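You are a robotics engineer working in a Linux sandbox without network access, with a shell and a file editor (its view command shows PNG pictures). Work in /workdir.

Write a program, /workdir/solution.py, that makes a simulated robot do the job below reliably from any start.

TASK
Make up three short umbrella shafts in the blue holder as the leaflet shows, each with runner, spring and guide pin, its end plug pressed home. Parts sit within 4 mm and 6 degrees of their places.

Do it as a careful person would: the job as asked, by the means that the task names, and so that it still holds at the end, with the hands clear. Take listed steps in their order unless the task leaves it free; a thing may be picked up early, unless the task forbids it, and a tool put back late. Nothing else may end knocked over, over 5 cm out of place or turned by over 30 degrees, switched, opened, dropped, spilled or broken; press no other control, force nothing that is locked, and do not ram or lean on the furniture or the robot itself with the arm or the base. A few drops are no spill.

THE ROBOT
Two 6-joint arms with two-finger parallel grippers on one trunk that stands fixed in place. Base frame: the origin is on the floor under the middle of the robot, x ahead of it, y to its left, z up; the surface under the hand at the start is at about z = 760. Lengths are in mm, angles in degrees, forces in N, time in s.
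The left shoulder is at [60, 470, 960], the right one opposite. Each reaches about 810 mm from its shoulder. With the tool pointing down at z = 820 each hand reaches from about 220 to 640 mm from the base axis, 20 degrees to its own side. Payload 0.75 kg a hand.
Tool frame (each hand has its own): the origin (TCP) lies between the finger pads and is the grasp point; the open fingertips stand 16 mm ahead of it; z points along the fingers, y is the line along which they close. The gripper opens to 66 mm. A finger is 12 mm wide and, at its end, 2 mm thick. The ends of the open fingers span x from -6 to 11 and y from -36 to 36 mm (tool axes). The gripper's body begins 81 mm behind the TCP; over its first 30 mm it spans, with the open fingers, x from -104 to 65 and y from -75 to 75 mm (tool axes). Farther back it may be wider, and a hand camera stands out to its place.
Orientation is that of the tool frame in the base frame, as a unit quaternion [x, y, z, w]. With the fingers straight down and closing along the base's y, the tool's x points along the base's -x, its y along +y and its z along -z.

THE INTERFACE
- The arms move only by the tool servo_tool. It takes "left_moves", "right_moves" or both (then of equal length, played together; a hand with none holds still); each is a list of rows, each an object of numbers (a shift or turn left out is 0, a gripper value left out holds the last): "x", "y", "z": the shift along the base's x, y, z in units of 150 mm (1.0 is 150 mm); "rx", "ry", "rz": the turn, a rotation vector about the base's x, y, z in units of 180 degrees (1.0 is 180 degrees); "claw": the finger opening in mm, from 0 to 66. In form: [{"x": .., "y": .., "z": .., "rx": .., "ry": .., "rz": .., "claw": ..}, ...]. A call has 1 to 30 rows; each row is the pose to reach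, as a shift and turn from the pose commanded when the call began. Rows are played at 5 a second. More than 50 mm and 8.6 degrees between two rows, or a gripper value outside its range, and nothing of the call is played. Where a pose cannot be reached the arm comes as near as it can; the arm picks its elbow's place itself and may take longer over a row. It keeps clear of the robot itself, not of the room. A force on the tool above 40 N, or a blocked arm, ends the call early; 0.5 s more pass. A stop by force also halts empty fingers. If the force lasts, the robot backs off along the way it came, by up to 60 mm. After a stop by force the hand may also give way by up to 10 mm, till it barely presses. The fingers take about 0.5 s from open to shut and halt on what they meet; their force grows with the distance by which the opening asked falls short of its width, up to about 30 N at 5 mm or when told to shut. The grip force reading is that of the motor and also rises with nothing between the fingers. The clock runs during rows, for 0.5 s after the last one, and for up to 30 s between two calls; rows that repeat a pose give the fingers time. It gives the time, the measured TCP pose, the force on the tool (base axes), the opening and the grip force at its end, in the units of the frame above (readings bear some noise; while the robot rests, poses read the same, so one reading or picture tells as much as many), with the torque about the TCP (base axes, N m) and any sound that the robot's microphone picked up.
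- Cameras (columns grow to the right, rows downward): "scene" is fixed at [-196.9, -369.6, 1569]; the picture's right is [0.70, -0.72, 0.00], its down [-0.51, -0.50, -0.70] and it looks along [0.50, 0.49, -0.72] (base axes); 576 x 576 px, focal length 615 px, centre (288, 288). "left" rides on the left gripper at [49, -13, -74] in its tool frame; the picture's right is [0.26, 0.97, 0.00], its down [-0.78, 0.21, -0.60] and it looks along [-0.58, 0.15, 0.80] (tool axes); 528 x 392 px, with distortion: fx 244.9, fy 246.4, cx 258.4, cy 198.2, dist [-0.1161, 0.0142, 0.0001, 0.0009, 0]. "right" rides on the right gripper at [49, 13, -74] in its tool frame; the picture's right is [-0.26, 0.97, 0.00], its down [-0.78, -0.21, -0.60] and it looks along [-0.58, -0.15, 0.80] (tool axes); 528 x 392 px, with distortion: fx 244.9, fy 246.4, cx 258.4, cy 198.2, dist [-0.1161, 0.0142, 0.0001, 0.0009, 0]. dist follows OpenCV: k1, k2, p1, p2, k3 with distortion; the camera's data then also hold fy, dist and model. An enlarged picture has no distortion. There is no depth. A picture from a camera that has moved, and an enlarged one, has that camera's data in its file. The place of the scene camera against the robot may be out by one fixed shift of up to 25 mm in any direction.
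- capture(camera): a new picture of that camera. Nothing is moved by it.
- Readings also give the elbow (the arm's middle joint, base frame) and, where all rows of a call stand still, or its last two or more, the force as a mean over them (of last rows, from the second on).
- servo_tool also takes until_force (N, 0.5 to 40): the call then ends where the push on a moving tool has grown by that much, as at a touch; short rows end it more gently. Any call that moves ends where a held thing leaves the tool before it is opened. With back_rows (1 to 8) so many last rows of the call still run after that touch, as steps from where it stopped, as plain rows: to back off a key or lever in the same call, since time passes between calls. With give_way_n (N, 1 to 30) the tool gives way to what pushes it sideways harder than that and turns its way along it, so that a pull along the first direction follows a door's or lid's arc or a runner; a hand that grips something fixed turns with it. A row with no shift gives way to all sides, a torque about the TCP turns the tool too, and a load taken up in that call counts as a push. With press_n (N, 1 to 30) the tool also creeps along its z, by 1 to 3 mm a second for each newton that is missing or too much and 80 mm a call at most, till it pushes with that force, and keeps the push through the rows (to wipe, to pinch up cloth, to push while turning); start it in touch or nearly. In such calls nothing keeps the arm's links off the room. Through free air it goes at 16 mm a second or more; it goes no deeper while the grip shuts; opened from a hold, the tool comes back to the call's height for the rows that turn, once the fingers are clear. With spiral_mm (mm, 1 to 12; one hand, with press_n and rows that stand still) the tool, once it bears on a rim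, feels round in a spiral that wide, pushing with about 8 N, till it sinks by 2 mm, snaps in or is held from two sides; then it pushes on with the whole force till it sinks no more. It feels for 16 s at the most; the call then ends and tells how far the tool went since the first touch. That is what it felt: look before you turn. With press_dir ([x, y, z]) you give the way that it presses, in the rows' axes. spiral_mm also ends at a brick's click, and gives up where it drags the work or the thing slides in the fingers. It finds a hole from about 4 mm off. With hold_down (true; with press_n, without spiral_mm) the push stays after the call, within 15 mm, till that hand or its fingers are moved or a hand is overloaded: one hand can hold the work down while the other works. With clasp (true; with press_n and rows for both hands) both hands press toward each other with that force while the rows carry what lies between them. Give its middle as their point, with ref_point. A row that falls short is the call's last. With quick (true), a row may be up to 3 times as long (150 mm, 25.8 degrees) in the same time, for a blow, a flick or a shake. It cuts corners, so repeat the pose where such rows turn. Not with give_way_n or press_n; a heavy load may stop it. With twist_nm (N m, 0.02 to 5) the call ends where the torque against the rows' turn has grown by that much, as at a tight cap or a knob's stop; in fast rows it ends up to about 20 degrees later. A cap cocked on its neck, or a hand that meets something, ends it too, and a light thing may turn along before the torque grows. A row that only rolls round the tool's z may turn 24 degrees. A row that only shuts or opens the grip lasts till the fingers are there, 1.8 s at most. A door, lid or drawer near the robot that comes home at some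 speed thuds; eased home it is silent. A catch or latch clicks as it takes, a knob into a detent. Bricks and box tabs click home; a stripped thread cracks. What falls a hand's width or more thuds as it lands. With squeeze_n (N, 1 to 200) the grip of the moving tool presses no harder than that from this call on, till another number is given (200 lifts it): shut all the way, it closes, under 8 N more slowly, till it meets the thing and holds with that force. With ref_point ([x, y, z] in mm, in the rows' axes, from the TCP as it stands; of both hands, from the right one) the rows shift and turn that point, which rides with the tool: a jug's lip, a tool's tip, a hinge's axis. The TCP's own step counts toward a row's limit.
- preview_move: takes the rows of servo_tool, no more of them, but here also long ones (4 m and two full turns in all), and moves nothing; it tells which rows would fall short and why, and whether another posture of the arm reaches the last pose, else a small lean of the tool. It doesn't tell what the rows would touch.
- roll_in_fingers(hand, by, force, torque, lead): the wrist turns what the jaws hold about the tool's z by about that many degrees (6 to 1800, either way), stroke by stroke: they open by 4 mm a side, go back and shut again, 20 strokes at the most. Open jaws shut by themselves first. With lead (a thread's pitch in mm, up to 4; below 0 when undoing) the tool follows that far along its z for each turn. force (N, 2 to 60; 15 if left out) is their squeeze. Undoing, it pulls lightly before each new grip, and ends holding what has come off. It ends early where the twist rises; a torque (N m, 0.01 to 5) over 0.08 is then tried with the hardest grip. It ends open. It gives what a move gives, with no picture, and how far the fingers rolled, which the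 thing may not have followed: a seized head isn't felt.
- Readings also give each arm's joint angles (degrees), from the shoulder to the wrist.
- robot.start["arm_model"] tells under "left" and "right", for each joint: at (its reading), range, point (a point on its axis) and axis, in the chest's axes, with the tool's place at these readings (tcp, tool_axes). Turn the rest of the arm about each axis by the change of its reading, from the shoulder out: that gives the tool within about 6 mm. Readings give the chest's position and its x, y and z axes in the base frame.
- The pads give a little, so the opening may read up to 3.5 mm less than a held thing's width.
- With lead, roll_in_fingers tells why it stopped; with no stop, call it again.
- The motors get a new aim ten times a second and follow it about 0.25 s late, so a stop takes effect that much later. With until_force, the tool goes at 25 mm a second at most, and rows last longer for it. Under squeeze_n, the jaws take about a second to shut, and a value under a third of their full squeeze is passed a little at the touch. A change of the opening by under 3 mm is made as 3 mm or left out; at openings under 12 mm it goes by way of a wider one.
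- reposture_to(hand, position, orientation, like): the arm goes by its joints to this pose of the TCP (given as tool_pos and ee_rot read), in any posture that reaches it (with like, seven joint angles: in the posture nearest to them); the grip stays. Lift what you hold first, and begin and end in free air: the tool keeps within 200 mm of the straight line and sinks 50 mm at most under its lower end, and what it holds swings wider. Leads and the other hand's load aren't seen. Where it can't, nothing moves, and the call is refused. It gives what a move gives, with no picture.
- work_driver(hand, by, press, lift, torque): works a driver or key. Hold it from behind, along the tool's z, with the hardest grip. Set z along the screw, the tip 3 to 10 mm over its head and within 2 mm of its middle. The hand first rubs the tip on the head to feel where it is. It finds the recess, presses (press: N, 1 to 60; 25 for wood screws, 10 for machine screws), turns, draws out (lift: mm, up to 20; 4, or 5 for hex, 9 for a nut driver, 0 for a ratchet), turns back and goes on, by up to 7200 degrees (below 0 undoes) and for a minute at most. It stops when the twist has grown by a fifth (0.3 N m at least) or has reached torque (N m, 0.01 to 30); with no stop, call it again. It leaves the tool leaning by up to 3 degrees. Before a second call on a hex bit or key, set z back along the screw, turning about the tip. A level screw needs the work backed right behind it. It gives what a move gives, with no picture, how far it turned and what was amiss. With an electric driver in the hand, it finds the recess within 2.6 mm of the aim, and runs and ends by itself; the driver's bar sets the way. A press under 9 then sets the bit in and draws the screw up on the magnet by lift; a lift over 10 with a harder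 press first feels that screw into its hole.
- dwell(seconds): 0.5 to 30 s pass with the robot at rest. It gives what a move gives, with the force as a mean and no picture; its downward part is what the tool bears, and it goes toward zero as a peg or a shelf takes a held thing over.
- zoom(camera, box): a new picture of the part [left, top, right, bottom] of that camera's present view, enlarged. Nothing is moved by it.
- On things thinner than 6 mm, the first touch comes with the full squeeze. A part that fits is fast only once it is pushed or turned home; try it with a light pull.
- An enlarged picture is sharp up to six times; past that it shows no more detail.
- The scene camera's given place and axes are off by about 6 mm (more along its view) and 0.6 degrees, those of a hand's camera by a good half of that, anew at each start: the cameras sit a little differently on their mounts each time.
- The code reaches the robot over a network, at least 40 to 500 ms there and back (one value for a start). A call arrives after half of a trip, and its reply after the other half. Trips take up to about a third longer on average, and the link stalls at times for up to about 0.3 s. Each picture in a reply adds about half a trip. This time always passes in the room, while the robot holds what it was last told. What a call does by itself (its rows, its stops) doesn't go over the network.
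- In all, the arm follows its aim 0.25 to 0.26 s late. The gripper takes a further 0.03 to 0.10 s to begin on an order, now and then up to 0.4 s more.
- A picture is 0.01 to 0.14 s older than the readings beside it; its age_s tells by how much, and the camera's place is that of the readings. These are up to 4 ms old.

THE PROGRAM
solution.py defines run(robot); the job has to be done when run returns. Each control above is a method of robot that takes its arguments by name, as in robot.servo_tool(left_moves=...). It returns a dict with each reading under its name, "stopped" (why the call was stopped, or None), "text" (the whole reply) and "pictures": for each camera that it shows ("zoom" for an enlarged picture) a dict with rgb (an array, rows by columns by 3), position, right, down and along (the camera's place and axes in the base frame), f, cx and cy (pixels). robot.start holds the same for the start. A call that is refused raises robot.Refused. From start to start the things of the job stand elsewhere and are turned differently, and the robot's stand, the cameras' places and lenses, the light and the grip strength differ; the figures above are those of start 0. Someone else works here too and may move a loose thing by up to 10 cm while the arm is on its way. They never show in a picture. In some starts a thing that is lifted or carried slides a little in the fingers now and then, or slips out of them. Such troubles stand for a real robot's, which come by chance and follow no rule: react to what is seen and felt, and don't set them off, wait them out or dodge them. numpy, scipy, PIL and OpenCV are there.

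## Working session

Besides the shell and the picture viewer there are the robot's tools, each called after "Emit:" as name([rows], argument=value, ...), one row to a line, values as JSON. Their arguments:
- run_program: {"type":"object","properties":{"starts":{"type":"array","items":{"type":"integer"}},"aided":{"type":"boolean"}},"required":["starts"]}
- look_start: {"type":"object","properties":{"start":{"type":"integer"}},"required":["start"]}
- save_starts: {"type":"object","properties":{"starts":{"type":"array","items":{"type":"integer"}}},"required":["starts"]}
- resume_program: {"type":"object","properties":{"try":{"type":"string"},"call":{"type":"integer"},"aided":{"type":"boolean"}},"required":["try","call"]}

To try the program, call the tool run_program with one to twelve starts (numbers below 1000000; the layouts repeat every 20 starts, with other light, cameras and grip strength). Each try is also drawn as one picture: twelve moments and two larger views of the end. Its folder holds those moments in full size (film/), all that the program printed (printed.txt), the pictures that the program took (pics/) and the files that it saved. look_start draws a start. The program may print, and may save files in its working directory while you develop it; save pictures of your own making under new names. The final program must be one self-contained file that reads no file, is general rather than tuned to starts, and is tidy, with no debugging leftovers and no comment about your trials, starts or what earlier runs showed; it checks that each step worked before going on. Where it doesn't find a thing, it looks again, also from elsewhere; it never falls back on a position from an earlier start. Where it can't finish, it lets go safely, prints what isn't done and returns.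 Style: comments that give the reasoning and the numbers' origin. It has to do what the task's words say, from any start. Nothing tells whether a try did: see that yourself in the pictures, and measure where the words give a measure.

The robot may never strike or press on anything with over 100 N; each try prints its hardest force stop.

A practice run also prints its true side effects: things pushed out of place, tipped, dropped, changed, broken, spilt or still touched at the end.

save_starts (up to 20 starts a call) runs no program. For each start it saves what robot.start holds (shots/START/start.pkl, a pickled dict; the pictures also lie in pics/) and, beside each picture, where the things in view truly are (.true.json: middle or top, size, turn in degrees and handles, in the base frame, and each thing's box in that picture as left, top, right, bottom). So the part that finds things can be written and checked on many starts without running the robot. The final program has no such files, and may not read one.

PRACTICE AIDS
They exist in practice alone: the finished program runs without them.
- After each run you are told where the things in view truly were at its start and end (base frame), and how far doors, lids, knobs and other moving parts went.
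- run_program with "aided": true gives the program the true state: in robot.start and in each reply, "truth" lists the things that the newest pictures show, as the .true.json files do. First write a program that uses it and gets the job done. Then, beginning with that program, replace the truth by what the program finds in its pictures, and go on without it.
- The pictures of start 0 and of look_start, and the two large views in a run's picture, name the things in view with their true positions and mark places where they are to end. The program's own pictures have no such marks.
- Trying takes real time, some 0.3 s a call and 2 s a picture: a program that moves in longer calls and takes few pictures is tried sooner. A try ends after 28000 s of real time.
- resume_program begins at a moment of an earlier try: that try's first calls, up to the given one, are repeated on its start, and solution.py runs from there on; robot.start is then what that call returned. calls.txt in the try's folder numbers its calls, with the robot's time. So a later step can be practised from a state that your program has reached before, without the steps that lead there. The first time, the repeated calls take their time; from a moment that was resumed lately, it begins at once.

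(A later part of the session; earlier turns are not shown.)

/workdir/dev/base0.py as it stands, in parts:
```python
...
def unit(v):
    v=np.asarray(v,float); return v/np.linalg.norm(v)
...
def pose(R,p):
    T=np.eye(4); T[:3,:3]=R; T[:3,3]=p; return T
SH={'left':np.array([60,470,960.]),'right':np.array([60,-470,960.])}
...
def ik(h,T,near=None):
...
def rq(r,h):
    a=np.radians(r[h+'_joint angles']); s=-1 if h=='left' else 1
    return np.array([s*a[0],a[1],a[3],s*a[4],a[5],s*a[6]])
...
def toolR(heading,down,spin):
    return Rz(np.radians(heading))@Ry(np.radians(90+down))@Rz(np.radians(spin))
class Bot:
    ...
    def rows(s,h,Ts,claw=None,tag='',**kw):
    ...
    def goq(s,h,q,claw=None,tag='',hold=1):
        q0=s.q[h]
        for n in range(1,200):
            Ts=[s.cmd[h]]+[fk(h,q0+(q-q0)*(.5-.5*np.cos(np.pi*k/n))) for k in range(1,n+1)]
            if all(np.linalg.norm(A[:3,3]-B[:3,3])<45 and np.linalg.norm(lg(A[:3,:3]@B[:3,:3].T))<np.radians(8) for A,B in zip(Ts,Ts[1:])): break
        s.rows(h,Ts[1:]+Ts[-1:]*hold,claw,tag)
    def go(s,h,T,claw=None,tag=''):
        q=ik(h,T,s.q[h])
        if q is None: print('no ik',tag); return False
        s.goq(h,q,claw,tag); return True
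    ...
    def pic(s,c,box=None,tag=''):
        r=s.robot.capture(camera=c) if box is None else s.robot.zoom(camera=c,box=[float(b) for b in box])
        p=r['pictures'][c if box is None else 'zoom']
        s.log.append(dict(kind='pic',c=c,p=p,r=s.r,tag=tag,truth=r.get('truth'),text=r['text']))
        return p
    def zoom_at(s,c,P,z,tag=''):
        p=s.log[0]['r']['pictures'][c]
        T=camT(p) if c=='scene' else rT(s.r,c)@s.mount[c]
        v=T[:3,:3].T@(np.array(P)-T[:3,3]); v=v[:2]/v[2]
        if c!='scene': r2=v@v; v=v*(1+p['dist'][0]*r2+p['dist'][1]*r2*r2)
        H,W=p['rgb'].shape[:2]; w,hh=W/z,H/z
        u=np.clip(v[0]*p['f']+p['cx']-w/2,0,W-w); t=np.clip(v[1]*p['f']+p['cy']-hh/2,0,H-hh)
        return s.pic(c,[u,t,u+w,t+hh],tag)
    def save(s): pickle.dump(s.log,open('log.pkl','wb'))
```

View /tmp/a.png

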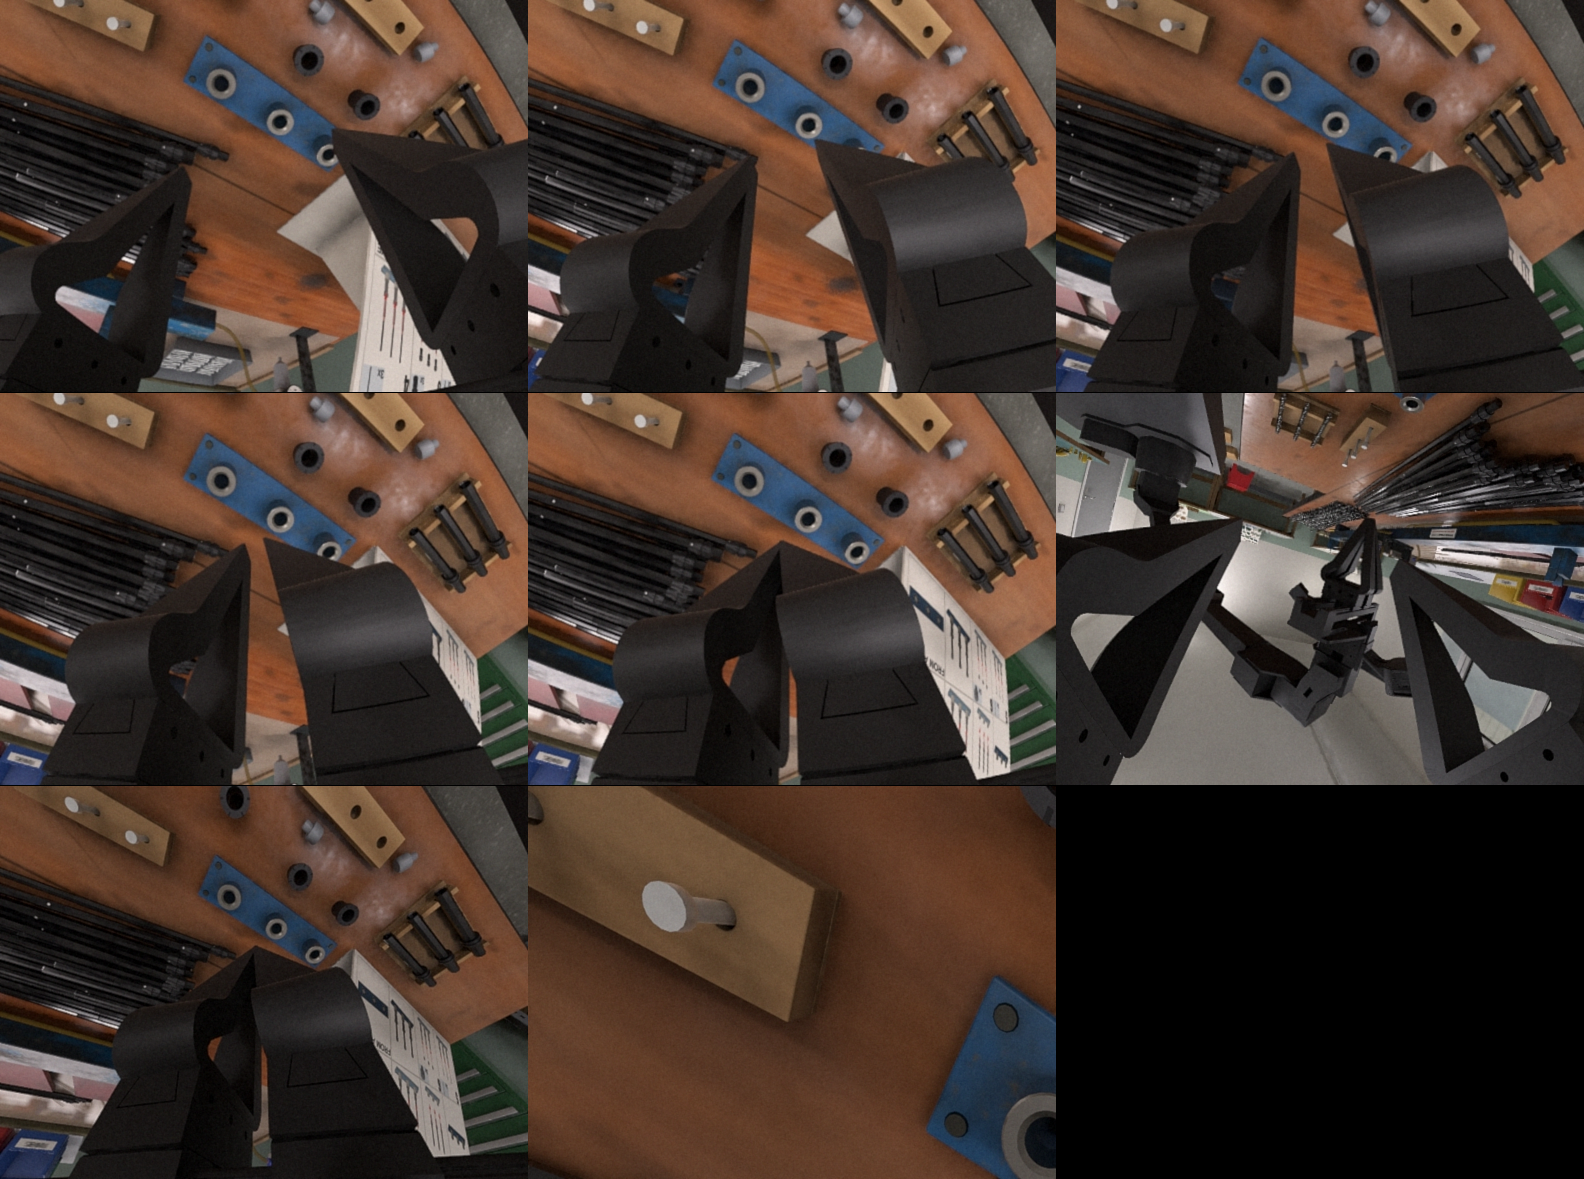

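View /tmp/b.png

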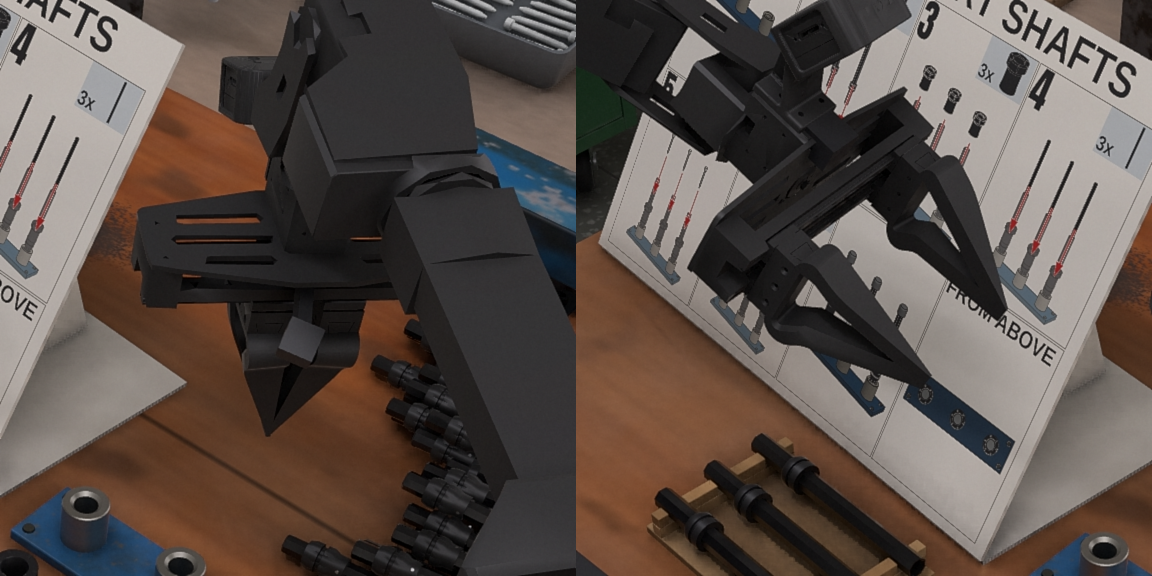

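View /workdir/runs/003_start0/film.png

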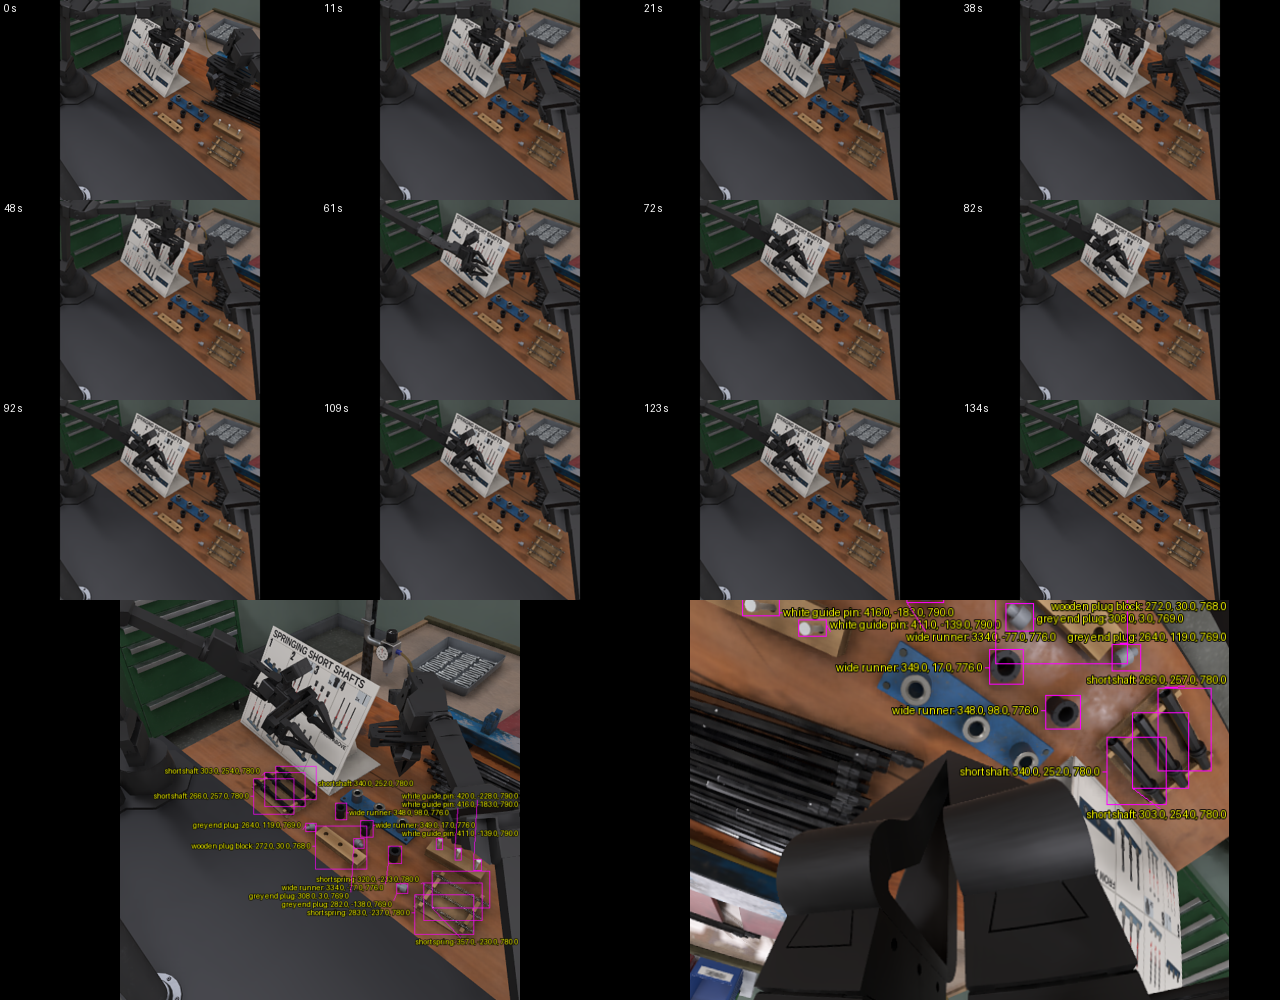

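```bash
cd /workdir/dev; cat > a1.py <<'E'
from base0 import *
np.set_printoptions(precision=2,suppress=True,linewidth=200)
L=pickle.load(open('../runs/003_start0/log.pkl','rb'))
for e in L:
    if e['kind']=='move':
        h='right'; r=e['r']; q=rq(r,h)
        print(e['h'][0],r['t'],np.degrees(q),np.degrees(e['q']-rq(r,e['h'])),r['right_tool_pos'],r['right_force'],r['right_torque'])
print(L[25]['r']['text'])
E
python3 a1.py
```

```text
r 3.1 [ 52.5  49.7  30.7   0.8 100.    3.2] [ 0.43  0.62 -1.38 -0.8   0.36 -0.27] [399.7, -22.8, 958.3] [-9.1, -12.5, -3.5] [-0.07, -0.08, 0.0]
r 4.5 [ 52.7  49.7  30.8   1.  100.    3.2] [ 0.43  0.82 -1.68 -0.6   0.76  0.13] [397.6, -21.0, 958.6] [-7.4, -8.6, -2.1] [0.02, -0.11, -0.04]
r 5.7 [ 52.9  50.5  29.5   1.3 101.2   3.5] [ 0.43  0.22 -0.58 -0.5  -0.04  0.23] [394.2, -20.2, 956.7] [-9.4, -12.8, -3.0] [0.08, -0.17, -0.04]
r 7.0 [ 53.2  51.1  28.6   1.6 102.1   3.9] [ 0.33 -0.18  0.12 -0.4  -0.54  0.23] [390.8, -18.6, 956.2] [-9.9, -13.9, -3.6] [0.09, -0.11, -0.01]
r 8.3 [ 53.2  50.9  29.4   2.3 101.5   4.1] [ 0.53  0.22 -0.88 -0.7   0.46  0.43] [389.0, -17.1, 953.6] [6.0, 6.3, 3.8] [-0.18, 0.03, 0.02]
r 9.6 [ 53.5  51.1  29.    2.6 102.2   4.5] [ 0.43  0.22 -0.68 -0.6   0.16  0.43] [384.8, -15.6, 954.4] [-6.1, -7.4, -1.9] [0.07, -0.18, -0.03]
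r 10.9 [ 53.8  51.4  28.5   2.9 102.8   4.9] [ 0.33  0.12 -0.38 -0.5  -0.04  0.43] [381.5, -14.7, 953.8] [-5.4, -6.1, -1.1] [-0.04, -0.06, -0.01]
r 12.2 [ 53.9  51.7  28.3   3.3 103.3   5.3] [ 0.43  0.02 -0.38 -0.5  -0.14  0.43] [378.3, -13.7, 952.3] [-6.8, -10.6, -2.5] [0.03, -0.13, 0.02]
r 13.6 [ 54.2  51.9  28.    3.6 103.7   5.7] [ 0.33  0.02 -0.28 -0.4  -0.14  0.43] [375.3, -12.3, 951.8] [-8.7, -13.1, -2.6] [0.04, -0.14, -0.01]
r 14.9 [ 54.2  52.3  27.5   4.4 104.4   6. ] [ 0.53 -0.18  0.02 -0.8  -0.44  0.53] [372.3, -11.6, 950.7] [-9.1, -12.9, -2.8] [0.1, -0.12, 0.01]
r 16.2 [ 54.4  52.   28.2   4.6 103.9   6.8] [ 0.53  0.32 -0.88 -0.6   0.46  0.13] [369.8, -9.8, 949.9] [4.0, 5.1, 2.0] [-0.14, 0.07, -0.02]
r 17.7 [ 54.5  52.2  28.    4.4 103.9   6.4] [ 0.23 -0.08 -0.48 -0.8   0.06  0.13] [370.7, -10.1, 949.5] [4.9, 5.2, 3.6] [-0.09, 0.13, 0.05]
r 18.9 [ 54.4  52.4  27.8   4.1 103.9   6.4] [ 0.13 -0.48 -0.08 -0.9  -0.34 -0.27] [371.9, -10.1, 948.5] [-6.2, -9.3, -3.7] [0.18, -0.03, 0.04]
r 20.1 [ 54.1  52.2  28.2   3.8 103.3   6. ] [ 0.23 -0.48 -0.28 -1.   -0.14 -0.27] [375.7, -11.3, 947.7] [2.4, 2.5, 0.9] [-0.06, 0.09, -0.03]
r 21.4 [ 54.   52.2  28.5   3.5 102.8   5.2] [ 0.13 -0.68 -0.38 -1.1  -0.04  0.13] [378.4, -12.1, 946.7] [3.4, 5.3, 0.6] [-0.02, 0.11, -0.03]
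r 22.9 [ 53.7  52.1  28.6   3.  102.6   4.8] [ 0.23 -0.78 -0.28 -1.   -0.24  0.13] [382.4, -14.1, 946.7] [6.8, 8.7, 1.8] [-0.12, 0.13, -0.02]
r 24.2 [ 53.6  52.   29.2   2.6 101.7   4.6] [ 0.13 -0.88 -0.68 -1.    0.26 -0.07] [385.1, -14.8, 944.0] [10.9, 13.2, 2.0] [-0.07, 0.14, -0.02]
r 25.5 [ 53.4  52.   29.2   2.2 101.4   4.4] [ 0.13 -1.08 -0.48 -1.    0.16 -0.27] [387.9, -15.5, 943.7] [9.8, 13.7, 3.5] [-0.05, 0.16, 0.0]
r 26.8 [ 53.2  52.1  29.1   1.8 101.4   3.6] [ 0.13 -1.38 -0.18 -1.   -0.24  0.13] [391.0, -17.6, 943.6] [6.8, 10.9, 1.6] [-0.1, 0.17, 0.01]
r 28.1 [ 52.9  52.1  29.3   1.4 100.9   3.3] [ 0.23 -1.58 -0.18 -1.   -0.14  0.03] [395.1, -18.7, 943.1] [12.1, 15.8, 3.1] [-0.09, 0.15, -0.01]
r 29.5 [ 52.8  52.1  29.2   1.1 100.7   3. ] [ 0.13 -1.78  0.12 -1.1  -0.34 -0.07] [397.4, -19.5, 943.1] [7.9, 10.1, -0.4] [-0.03, 0.1, -0.01]
r 31.0 [52.5 51.7 29.8  0.6 99.9  2.7] [ 0.23 -1.58 -0.28 -1.    0.06 -0.17] [401.9, -21.2, 943.9] [12.0, 15.6, 2.0] [-0.09, 0.14, -0.02]
r 32.3 [ 52.4  51.9  28.7   0.3 100.7   1.9] [ 0.13 -1.98  1.02 -1.1  -1.14  0.23] [403.5, -22.2, 947.3] [-2.6, -2.4, -4.2] [0.16, -0.04, -0.01]
r 33.6 [52.3 51.4 29.9 -0.3 99.4  1.7] [ 0.03 -1.68  0.02 -0.9  -0.24  0.03] [407.2, -22.7, 946.3] [12.2, 16.3, 1.9] [-0.04, 0.09, -0.02]
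r 34.9 [52.  51.  30.3 -0.6 98.7  1.3] [ 0.13 -1.48 -0.18 -1.    0.06  0.03] [410.6, -24.4, 947.5] [12.3, 15.4, 1.5] [-0.06, 0.15, 0.01]
r 36.2 [51.7 50.9 30.5 -0.9 98.4  1. ] [ 0.23 -1.58 -0.18 -1.1  -0.04 -0.07] [413.9, -26.1, 948.4] [11.8, 15.9, 2.1] [-0.03, 0.14, 0.0]
r 37.5 [51.7 51.1 29.5 -1.6 99.1  0.8] [ 0.03 -1.98  1.02 -0.8  -1.14 -0.27] [416.8, -28.0, 951.2] [-2.2, -3.1, -3.9] [0.17, -0.08, -0.02]
r 38.8 [51.4 51.  29.8 -1.9 98.6 -0.1] [ 0.13 -2.08  0.92 -0.9  -1.04  0.23] [420.3, -29.5, 950.8] [5.4, 6.2, -0.4] [0.02, 0.08, 0.04]
r 40.0 [51.1 50.9 30.  -2.2 98.  -0.4] [ 0.23 -2.18  0.92 -1.   -0.84  0.13] [423.9, -30.7, 951.1] [10.9, 13.7, 1.1] [-0.1, 0.16, -0.03]
r 41.4 [51.  50.2 30.8 -2.5 97.3 -0.7] [ 0.13 -1.68  0.32 -1.1  -0.54  0.03] [426.3, -31.7, 953.5] [3.9, 4.9, -1.3] [0.11, -0.05, 0.02]
r 42.8 [50.7 50.2 30.8 -2.7 96.9 -1.1] [ 0.23 -1.88  0.52 -1.3  -0.54  0.03] [429.6, -33.1, 954.0] [6.1, 7.7, -1.2] [0.11, -0.02, -0.03]
r 44.2 [50.8 49.7 32.  -2.8 96.4 -1. ] [ 0.33 -1.18 -0.88 -0.8   0.36  0.33] [428.7, -33.7, 953.0] [12.5, 15.1, 3.3] [-0.05, 0.14, -0.02]
r 45.6 [50.9 49.7 31.9 -2.7 96.8 -0.8] [ 0.43 -0.98 -0.98 -0.5   0.36  0.53] [426.3, -33.5, 953.2] [7.0, 7.9, 1.5] [-0.11, -0.03, 0.03]
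r 47.0 [51.  49.7 31.7 -2.1 97.3 -0.1] [ 0.53 -0.78 -0.98 -0.7   0.26  0.23] [423.4, -32.7, 953.8] [7.2, 6.8, 1.0] [-0.17, 0.06, -0.03]
r 48.2 [51.3 49.7 31.6 -2.  97.4  0.2] [ 0.43 -0.58 -1.08 -0.4   0.56  0.33] [420.7, -30.6, 953.7] [4.2, 4.3, -0.6] [-0.03, -0.07, 0.02]
r 49.5 [51.4 49.8 31.1 -1.3 98.1  0.4] [ 0.53 -0.48 -0.78 -0.7   0.26  0.53] [417.8, -29.5, 955.7] [-0.1, 0.4, -1.7] [-0.01, -0.13, 0.01]
r 50.9 [51.8 49.8 31.1 -1.  98.3  1. ] [ 0.33 -0.28 -0.98 -0.6   0.46  0.33] [413.4, -27.1, 955.9] [0.4, -1.3, -2.2] [0.12, -0.15, 0.02]
r 52.5 [52.  49.9 30.6 -0.6 99.1  1.3] [ 0.33 -0.18 -0.68 -0.6   0.06  0.43] [409.9, -26.0, 957.2] [-7.1, -9.4, -3.4] [0.07, -0.14, 0.01]
r 53.8 [ 52.2  50.   29.8  -0.3 100.    1.7] [ 0.33 -0.08 -0.08 -0.5  -0.44  0.43] [406.2, -24.6, 960.2] [-8.4, -12.5, -4.2] [0.05, -0.17, 0.02]
r 55.1 [52.5 49.9 30.2 -0.1 99.8  2. ] [ 0.23  0.22 -0.68 -0.3   0.16  0.53] [403.9, -23.2, 960.1] [4.3, 4.3, 3.2] [-0.16, 0.05, -0.01]
r 56.4 [52.5 49.9 30.3  0.7 99.9  2.7] [ 0.43  0.42 -0.98 -0.7   0.46  0.23] [401.3, -22.0, 959.7] [4.3, 4.2, 2.7] [-0.11, 0.02, 0.0]
l 61.2 [52.5 49.9 30.3  0.7 99.9  2.7] [-0.46 -0.26  0.52 -4.15 -1.87  4.02] [401.1, -21.9, 959.7] [2.9, 3.5, 2.2] [-0.16, 0.0, -0.02]
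l 64.2 [52.5 49.9 30.3  0.7 99.9  2.7] [-0.36  0.6  -0.16 -2.1  -0.96  2.33] [401.1, -21.9, 959.7] [3.2, 4.8, 3.4] [-0.14, 0.01, 0.01]
l 65.5 [52.5 49.9 30.3  0.7 99.9  2.7] [-0.36  0.5  -0.26 -1.5  -1.26  1.73] [401.1, -21.9, 959.6] [3.2, 4.1, 2.4] [-0.11, 0.0, -0.04]
l 66.8 [52.5 49.9 30.3  0.7 99.9  2.7] [-0.66  0.4  -0.06 -2.2  -1.76  2.13] [401.1, -21.9, 959.6] [2.6, 3.6, 1.6] [-0.18, 0.02, -0.01]
l 68.1 [52.5 49.9 30.3  0.7 99.9  2.7] [-0.56  0.3  -0.16 -1.4  -1.66  1.33] [401.1, -21.9, 959.6] [3.5, 3.0, 2.9] [-0.14, 0.03, 0.01]
l 69.4 [52.5 49.9 30.3  0.7 99.9  2.7] [-0.56  0.3   0.04 -1.8  -1.76  2.03] [401.1, -21.9, 959.6] [3.1, 3.5, 2.5] [-0.12, 0.03, -0.02]
l 70.7 [52.5 49.9 30.3  0.7 99.9  2.7] [-0.46  0.4  -0.06 -1.5  -1.56  1.43] [401.1, -21.9, 959.6] [2.6, 2.6, 2.6] [-0.11, 0.0, 0.03]
l 72.0 [52.5 49.9 30.3  0.7 99.9  2.7] [-0.56  0.4  -0.06 -1.4  -1.66  1.83] [401.1, -21.9, 959.6] [3.6, 3.8, 2.9] [-0.19, 0.03, -0.02]
l 73.3 [52.5 49.9 30.3  0.7 99.9  2.7] [-0.36  0.5  -0.06 -1.9  -1.36  2.23] [401.1, -21.9, 959.6] [2.7, 3.5, 3.8] [-0.12, 0.02, 0.04]
l 74.5 [52.5 49.9 30.3  0.7 99.9  2.7] [-0.46  0.3   0.14 -1.3  -1.46  1.43] [401.1, -21.9, 959.6] [3.1, 4.3, 3.4] [-0.13, 0.01, 0.0]
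l 75.8 [52.5 49.9 30.3  0.7 99.9  2.7] [-0.56  0.3   0.14 -1.8  -1.66  1.83] [401.1, -21.9, 959.6] [3.2, 3.9, 2.9] [-0.14, 0.04, 0.01]
l 77.2 [52.5 49.9 30.3  0.7 99.9  2.7] [-0.56  0.2   0.34 -1.8  -1.76  2.33] [401.1, -21.9, 959.6] [3.9, 3.7, 3.3] [-0.13, 0.03, 0.0]
l 78.5 [52.5 49.9 30.3  0.7 99.9  2.7] [-0.76  0.    0.54 -2.2  -1.96  2.03] [401.1, -21.9, 959.6] [2.3, 4.2, 2.9] [-0.08, 0.0, 0.01]
l 79.8 [52.5 49.9 30.3  0.7 99.9  2.7] [-0.76 -0.3   0.74 -2.   -2.16  1.63] [401.1, -21.9, 959.6] [3.0, 3.8, 2.9] [-0.11, 0.0, 0.01]
l 81.1 [52.5 49.9 30.3  0.7 99.9  2.7] [-0.76 -0.5   0.74 -1.5  -1.86  1.23] [401.1, -21.9, 959.6] [2.6, 4.4, 3.0] [-0.1, 0.04, 0.0]
l 82.3 [52.5 49.9 30.3  0.7 99.9  2.7] [-0.86 -0.7   0.94 -2.1  -2.16  1.83] [401.1, -21.9, 959.6] [2.1, 3.4, 2.3] [-0.12, -0.01, -0.01]
l 83.6 [52.5 49.9 30.3  0.7 99.9  2.7] [-0.76 -0.8   0.84 -2.   -1.86  1.93] [401.1, -21.9, 959.6] [3.5, 3.0, 3.2] [-0.11, -0.01, 0.0]
l 84.8 [52.5 49.9 30.3  0.7 99.9  2.7] [-0.96 -1.    1.04 -2.2  -2.16  1.83] [401.1, -21.9, 959.6] [2.4, 3.8, 2.4] [-0.12, 0.0, 0.01]
l 86.1 [52.5 49.9 30.3  0.7 99.9  2.7] [-0.66 -0.7   0.64 -1.5  -1.76  1.33] [401.1, -21.9, 959.6] [2.2, 3.7, 3.7] [-0.12, 0.0, -0.01]
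l 87.3 [52.5 49.9 30.3  0.7 99.9  2.7] [-0.86 -0.9   0.84 -1.9  -2.06  1.43] [401.1, -21.9, 959.6] [3.8, 4.7, 2.8] [-0.1, 0.03, 0.01]
l 88.6 [52.5 49.9 30.3  0.7 99.9  2.7] [-0.76 -0.9   0.94 -2.1  -1.76  1.73] [401.1, -21.9, 959.6] [3.1, 3.4, 3.1] [-0.15, 0.03, 0.02]
l 89.9 [52.5 49.9 30.3  0.7 99.9  2.7] [-0.86 -0.8   1.04 -2.5  -1.96  2.33] [401.1, -21.9, 959.6] [2.6, 3.0, 3.0] [-0.12, 0.02, 0.03]
l 91.1 [52.5 49.9 30.3  0.7 99.9  2.7] [-0.86 -0.8   0.74 -1.8  -2.06  1.43] [401.1, -21.9, 959.6] [3.0, 3.8, 3.2] [-0.11, 0.02, 0.04]
l 92.4 [52.5 49.9 30.3  0.7 99.9  2.7] [-0.66 -0.8   0.84 -2.   -1.66  1.93] [401.1, -21.9, 959.6] [2.9, 2.8, 2.8] [-0.08, 0.01, -0.01]
l 93.8 [52.5 49.9 30.3  0.7 99.9  2.7] [-0.86 -0.8   0.84 -2.4  -1.96  2.03] [401.1, -21.9, 959.6] [2.3, 4.7, 2.9] [-0.13, 0.01, -0.01]
l 95.2 [52.5 49.9 30.3  0.7 99.9  2.7] [-0.66 -0.6   0.84 -1.9  -1.56  2.13] [401.1, -21.9, 959.6] [2.4, 3.2, 3.1] [-0.1, 0.01, 0.03]
l 96.6 [52.5 49.9 30.3  0.7 99.9  2.7] [-0.66 -0.7   0.84 -2.3  -1.76  2.03] [401.1, -21.9, 959.6] [3.0, 2.8, 2.8] [-0.12, 0.02, 0.0]
l 97.9 [52.5 49.9 30.3  0.7 99.9  2.7] [-0.56 -0.5   0.74 -2.4  -1.36  2.23] [401.1, -21.9, 959.6] [3.4, 3.5, 3.1] [-0.1, 0.02, 0.02]
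l 99.1 [52.5 49.9 30.3  0.7 99.9  2.7] [-0.76 -0.7   0.94 -2.3  -1.76  2.03] [401.1, -21.9, 959.6] [3.3, 2.6, 2.7] [-0.13, 0.01, -0.02]
l 100.5 [52.5 49.9 30.3  0.7 99.9  2.7] [-0.86 -0.7   0.94 -2.6  -1.96  2.23] [401.1, -21.9, 959.6] [3.6, 3.5, 2.9] [-0.09, 0.0, -0.03]
l 101.8 [52.5 49.9 30.3  0.7 99.9  2.7] [-0.86 -0.7   0.74 -2.4  -1.96  2.33] [401.1, -21.9, 959.6] [3.2, 4.0, 3.4] [-0.14, -0.01, -0.01]
l 103.3 [52.5 49.9 30.3  0.7 99.9  2.7] [-0.86 -0.6   0.64 -1.7  -1.86  1.43] [401.1, -21.9, 959.6] [2.7, 3.6, 3.1] [-0.12, 0.0, 0.01]
l 104.6 [52.5 49.9 30.3  0.7 99.9  2.7] [-0.56 -0.3   0.44 -1.6  -1.36  1.73] [401.1, -21.9, 959.5] [3.4, 3.8, 2.4] [-0.1, 0.04, -0.04]
l 105.9 [52.5 49.9 30.3  0.7 99.9  2.7] [-0.46 -0.1   0.24 -1.4  -1.26  1.33] [401.1, -21.9, 959.5] [2.9, 3.3, 2.5] [-0.15, 0.02, -0.03]
l 107.2 [52.5 49.9 30.3  0.7 99.9  2.7] [-0.56  0.1   0.04 -1.7  -1.36  1.73] [401.1, -21.9, 959.5] [3.2, 3.8, 3.3] [-0.15, 0.03, 0.01]
l 108.8 [52.5 49.9 30.3  0.7 99.9  2.7] [-0.66  0.3  -0.16 -1.8  -1.66  1.73] [401.1, -21.9, 959.5] [2.9, 3.8, 2.6] [-0.14, 0.0, -0.02]
l 110.1 [52.5 49.9 30.3  0.7 99.9  2.7] [-0.46  0.4  -0.16 -1.6  -1.26  1.63] [401.1, -21.9, 959.5] [3.3, 2.8, 3.0] [-0.13, 0.02, 0.02]
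l 111.4 [52.5 49.9 30.3  0.7 99.9  2.7] [-0.46  0.5  -0.16 -1.7  -1.36  2.13] [401.1, -21.9, 959.5] [2.5, 3.2, 3.4] [-0.11, -0.02, 0.0]
l 112.6 [52.5 49.9 30.3  0.7 99.9  2.7] [-0.36  0.4  -0.16 -1.6  -1.16  1.53] [401.1, -21.9, 959.5] [3.1, 3.0, 2.0] [-0.1, -0.02, -0.01]
l 113.8 [52.5 49.9 30.3  0.7 99.9  2.7] [-0.36  0.5  -0.16 -1.7  -1.26  1.93] [401.1, -21.9, 959.5] [2.7, 2.9, 3.0] [-0.15, 0.0, -0.01]
l 115.1 [52.5 49.9 30.3  0.7 99.9  2.7] [-0.56  0.4  -0.16 -1.7  -1.46  2.33] [401.1, -21.9, 959.5] [3.4, 4.0, 3.5] [-0.12, 0.01, -0.01]
l 116.5 [52.5 49.9 30.3  0.7 99.9  2.7] [-0.56  0.3  -0.06 -1.5  -1.46  1.73] [401.1, -21.9, 959.5] [2.8, 2.5, 3.1] [-0.13, 0.0, -0.02]
r 118.0 [52.5 49.9 30.3  0.7 99.9  2.7] [ 0.43  0.42 -0.98 -0.7   0.46  0.23] [401.1, -21.9, 959.5] [2.7, 3.7, 2.0] [-0.15, 0.0, 0.02]
r 120.5 [ 52.5  50.7  28.9   0.7 101.2   2.8] [ 0.43 -0.38  0.42 -0.7  -0.84  0.13] [400.2, -22.4, 958.8] [-2.4, -3.4, 0.2] [-0.07, 0.07, 0.03]
r 123.1 [ 52.5  50.5  29.7   0.8 100.2   2.8] [ 0.43 -0.18 -0.38 -0.8   0.16  0.13] [400.6, -20.9, 956.1] [5.6, 6.4, 3.5] [-0.15, 0.03, 0.0]
r 125.6 [ 52.5  50.7  29.1   0.8 101.    2.8] [ 0.43 -0.38  0.22 -0.8  -0.64  0.13] [400.0, -21.8, 957.1] [-9.1, -11.3, -3.2] [0.16, -0.05, 0.01]
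r 127.9 [ 52.6  50.6  29.4   0.7 100.8   2.8] [ 0.33 -0.28 -0.08 -0.7  -0.44  0.13] [399.6, -21.6, 957.0] [-1.8, -2.3, 0.4] [-0.09, 0.14, 0.04]
t: 34.9
left_tool_pos: [330.4, 123.6, 1046.4]
left_ee_rot: [0.003, 1.0, 0.005, -0.005]
left_force: [-0.9, 2.2, -2.3]
left_torque: [-0.21, -0.07, -0.01]
left_opening: 66.0
left_finger_force: 0.1
left_joint angles: [52.0, 16.6, 0.0, 70.3, 0.1, 93.9, 51.6]
left_elbow: [148.0, 357.0, 1229.9]
right_tool_pos: [410.6, -24.4, 947.5]
right_ee_rot: [-0.427, 0.904, -0.005, 0.001]
right_force: [12.3, 15.4, 1.5]
right_torque: [-0.06, 0.15, 0.01]
right_opening: 66.0
right_finger_force: 0.2
right_joint angles: [52.0, 51.0, 0.0, 30.3, -0.6, 98.7, 1.3]
right_elbow: [227.1, -257.3, 1101.8]
right joints allow a turn about the tool's z of: [170.0, -170.0]
chest position: [-0.1, -0.1, 960.1]
chest axes: [[1.0, 0.0, 0.0], [0.0, 1.0, 0.0], [0.0, 0.0, 1.0]]
```

```bash
cd /workdir/dev; cat > e2.py <<'E'
def run(robot):
    b=Bot(robot); rng=np.random.default_rng(0)
    for h in SH: b.cmd[h][:3,:3]=np.diag([-1,1,-1.])
    H=np.array([415,10,780.])
    park={'left':pose(toolR(-60,90,0),[200,260,1040]),'right':pose(toolR(60,90,0),[200,-260,1040])}
    try:
        b.go('left',park['left'])
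        h='right'
        T0=pose(toolR(53.5,50,0),[415,10,950])
        b.go(h,T0,claw=20)
        for i in range(6): b.rows(h,[T0],tag='zero')
        for i in range(3): b.rows(h,[T0]*5,tag='zero5')
        T=T0.copy()
        for ax in (2,0):
            for s in [-1]*12+[1]*12:
                T=T.copy(); T[ax,3]+=s*.5; b.rows(h,[T],tag='step%d'%ax)
        for h in ('right','left'):
            n=0
            while n<26:
                hd=np.degrees(np.arctan2(*(H-SH[h])[1::-1]))
                R=toolR(hd+rng.uniform(-25,25)+(10 if h=='left' else 0),rng.uniform(30,115),rng.uniform(-60,60) if n%2 else rng.uniform(-5,5))
                v=unit([rng.uniform(-.35,-.1),rng.uniform(-.3,.3),1])*rng.uniform(170,300)
                T=pose(R,H-R@(v+b.mount[h][:3,3]))
                q=ik(h,T)
                if q is None or q[2]<np.radians(50) or abs(q[3])>1.2 or T[2,3]<860: continue
                if h=='left' and (T[:3,3]-R[:,2]*110)[0]>335 and (T[:3,3]-R[:,2]*110)[1]>60: continue
                b.goq(h,q,claw=66,tag='cal'); b.zoom_at(h,H,np.linalg.norm(v)/110,tag='cal'); n+=1
                if n%4==0: b.pic(h,tag='full')
            b.go(h,park[h])
        b.zoom_at('scene',H,4.5,tag='cal')
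    finally: b.save()
E
cat base0.py e2.py > ../solution.py
```

```text
(no output)
```

Emit:
run_program(starts=[0])

```text
start 0: the program ran to its end; ended at 305 s after 180 calls; force stops 0; side effects: none; picture: runs/004_start0/film.png
truly, at the start (base frame, mm): short shaft middle [266.0, 257.0, 780.0], turned -4.0 degrees; wide runner middle [348.0, 98.0, 776.0], turned 176.0 degrees; short spring middle [283.0, -237.0, 780.0], turned 5.0 degrees; white guide pin middle [411.0, -139.0, 790.0], turned -84.0 degrees; short shaft middle [303.0, 254.0, 780.0], turned -4.0 degrees; wide runner middle [349.0, 17.0, 776.0], turned 81.0 degrees; short spring middle [320.0, -233.0, 780.0], turned 5.0 degrees; white guide pin middle [416.0, -183.0, 790.0], turned -84.0 degrees; short shaft middle [340.0, 252.0, 780.0], turned -4.0 degrees; wide runner middle [334.0, -77.0, 776.0], turned -177.0 degrees; short spring middle [357.0, -230.0, 780.0], turned 5.0 degrees; white guide pin middle [420.0, -228.0, 790.0], turned -84.0 degrees; grey end plug middle [264.0, 119.0, 769.0], turned 133.0 degrees; grey end plug middle [308.0, 3.0, 769.0], turned -171.0 degrees; grey end plug middle [282.0, -138.0, 769.0], turned -179.0 degrees; wooden plug block middle [272.0, 30.0, 768.0], turned -90.0 degrees
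truly, at the end (base frame, mm): short shaft middle [266.0, 257.0, 780.0], turned -4.0 degrees; wide runner middle [348.0, 98.0, 776.0], turned 176.0 degrees; short spring middle [283.0, -237.0, 780.0], turned 5.0 degrees; white guide pin middle [411.0, -139.0, 790.0], turned -84.0 degrees; short shaft middle [303.0, 254.0, 780.0], turned -4.0 degrees; wide runner middle [349.0, 17.0, 776.0], turned 81.0 degrees; short spring middle [320.0, -233.0, 780.0], turned 5.0 degrees; white guide pin middle [416.0, -183.0, 790.0], turned -84.0 degrees; short shaft middle [340.0, 252.0, 780.0], turned -4.0 degrees; wide runner middle [334.0, -77.0, 776.0], turned -177.0 degrees; short spring middle [357.0, -230.0, 780.0], turned 5.0 degrees; white guide pin middle [420.0, -228.0, 790.0], turned -84.0 degrees; grey end plug middle [264.0, 119.0, 769.0], turned 133.0 degrees; grey end plug middle [308.0, 3.0, 769.0], turned -171.0 degrees; grey end plug middle [282.0, -138.0, 769.0], turned -179.0 degrees; wooden spring rest middle [320.0, -233.0, 771.0], turned -85.0 degrees
angles: [88.7, 26.2, 0.0, 138.8, -141.8, 86.1, 175.2]
left_elbow: [64.0, 284.0, 1203.1]
left hand out of reach, approached as far as the arm can: row 8 (row 8: joint 6 at its end (1 is at the shoulder); short by 8.0 mm and 8.0 degrees)
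right_tool_pos: [214.5, -253.1, 1036.1]
right_ee_rot: [-0.57, 0.821, -0.017, -0.022]
right_force: [3.7, 6.3, 1.2]
right_torque: [0.14, -0.03, 0.03]
right_opening: 66.0
right_finger_force: 0.1
right_joint angles: [55.3, -15.3, 0.0, 111.0, -1.0, 87.5, -14.3]
right_elbow: [47.9, -488.1, 1265.0]
left joints allow a turn about the tool's z of: [130.0, 0.0]
chest position: [-0.1, -0.1, 960.1]
chest axes: [[1.0, 0.0, 0.0], [0.0, 1.0, 0.0], [0.0, 0.0, 1.0]]
STOP cal t: 296.7
left_tool_pos: [190.4, 50.0, 933.8]
left_ee_rot: [0.251, 0.623, -0.344, 0.656]
left_force: [-0.4, 4.2, -0.9]
left_torque: [-0.16, -0.18, -0.03]
left_opening: 66.0
left_finger_force: 0.2
left_joint angles: [89.7, 26.3, 0.0, 137.8, -139.8, 83.4, 175.4]
left_elbow: [61.1, 283.8, 1203.1]
left hand out of reach, approached as far as the arm can: row 3 (row 3: joint 6 at its end (1 is at the shoulder); short by 9.0 mm and 4.0 degrees)
right_tool_pos: [214.5, -253.1, 1036.1]
right_ee_rot: [-0.57, 0.821, -0.017, -0.022]
right_force: [3.4, 5.3, 1.7]
right_torque: [0.14, -0.08, -0.01]
right_opening: 66.0
right_finger_force: 0.1
right_joint angles: [55.3, -15.3, 0.0, 111.0, -1.0, 87.5, -14.3]
right_elbow: [47.9, -488.1, 1265.0]
left joints allow a turn about the tool's z of: [140.0, 0.0]
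chest position: [-0.1, -0.1, 960.1]
chest axes: [[1.0, 0.0, 0.0], [0.0, 1.0, 0.0], [0.0, 0.0, 1.0]]
STOP cal t: 299.4
left_tool_pos: [201.8, 49.6, 933.0]
left_ee_rot: [0.294, 0.621, -0.352, 0.636]
left_force: [-0.8, -3.8, -7.3]
left_torque: [-0.18, -0.1, 0.08]
left_opening: 66.0
left_finger_force: 0.0
left_joint angles: [84.5, 23.9, 0.0, 139.9, -149.2, 79.2, 175.4]
left_elbow: [77.0, 295.1, 1209.8]
left hand out of reach, approached as far as the arm can: row 3 (row 3: joint 6 at its end (1 is at the shoulder); short by 16.0 mm and 7.0 degrees)
right_tool_pos: [214.5, -253.1, 1036.1]
right_ee_rot: [-0.57, 0.821, -0.017, -0.022]
right_force: [4.0, 5.1, 1.3]
right_torque: [0.14, -0.05, 0.0]
right_opening: 66.0
right_finger_force: 0.1
right_joint angles: [55.3, -15.3, 0.0, 111.0, -1.0, 87.5, -14.3]
right_elbow: [47.9, -488.1, 1265.0]
left joints allow a turn about the tool's z of: [140.0, 0.0]
chest position: [-0.1, -0.1, 960.1]
chest axes: [[1.0, 0.0, 0.0], [0.0, 1.0, 0.0], [0.0, 0.0, 1.0]]
```

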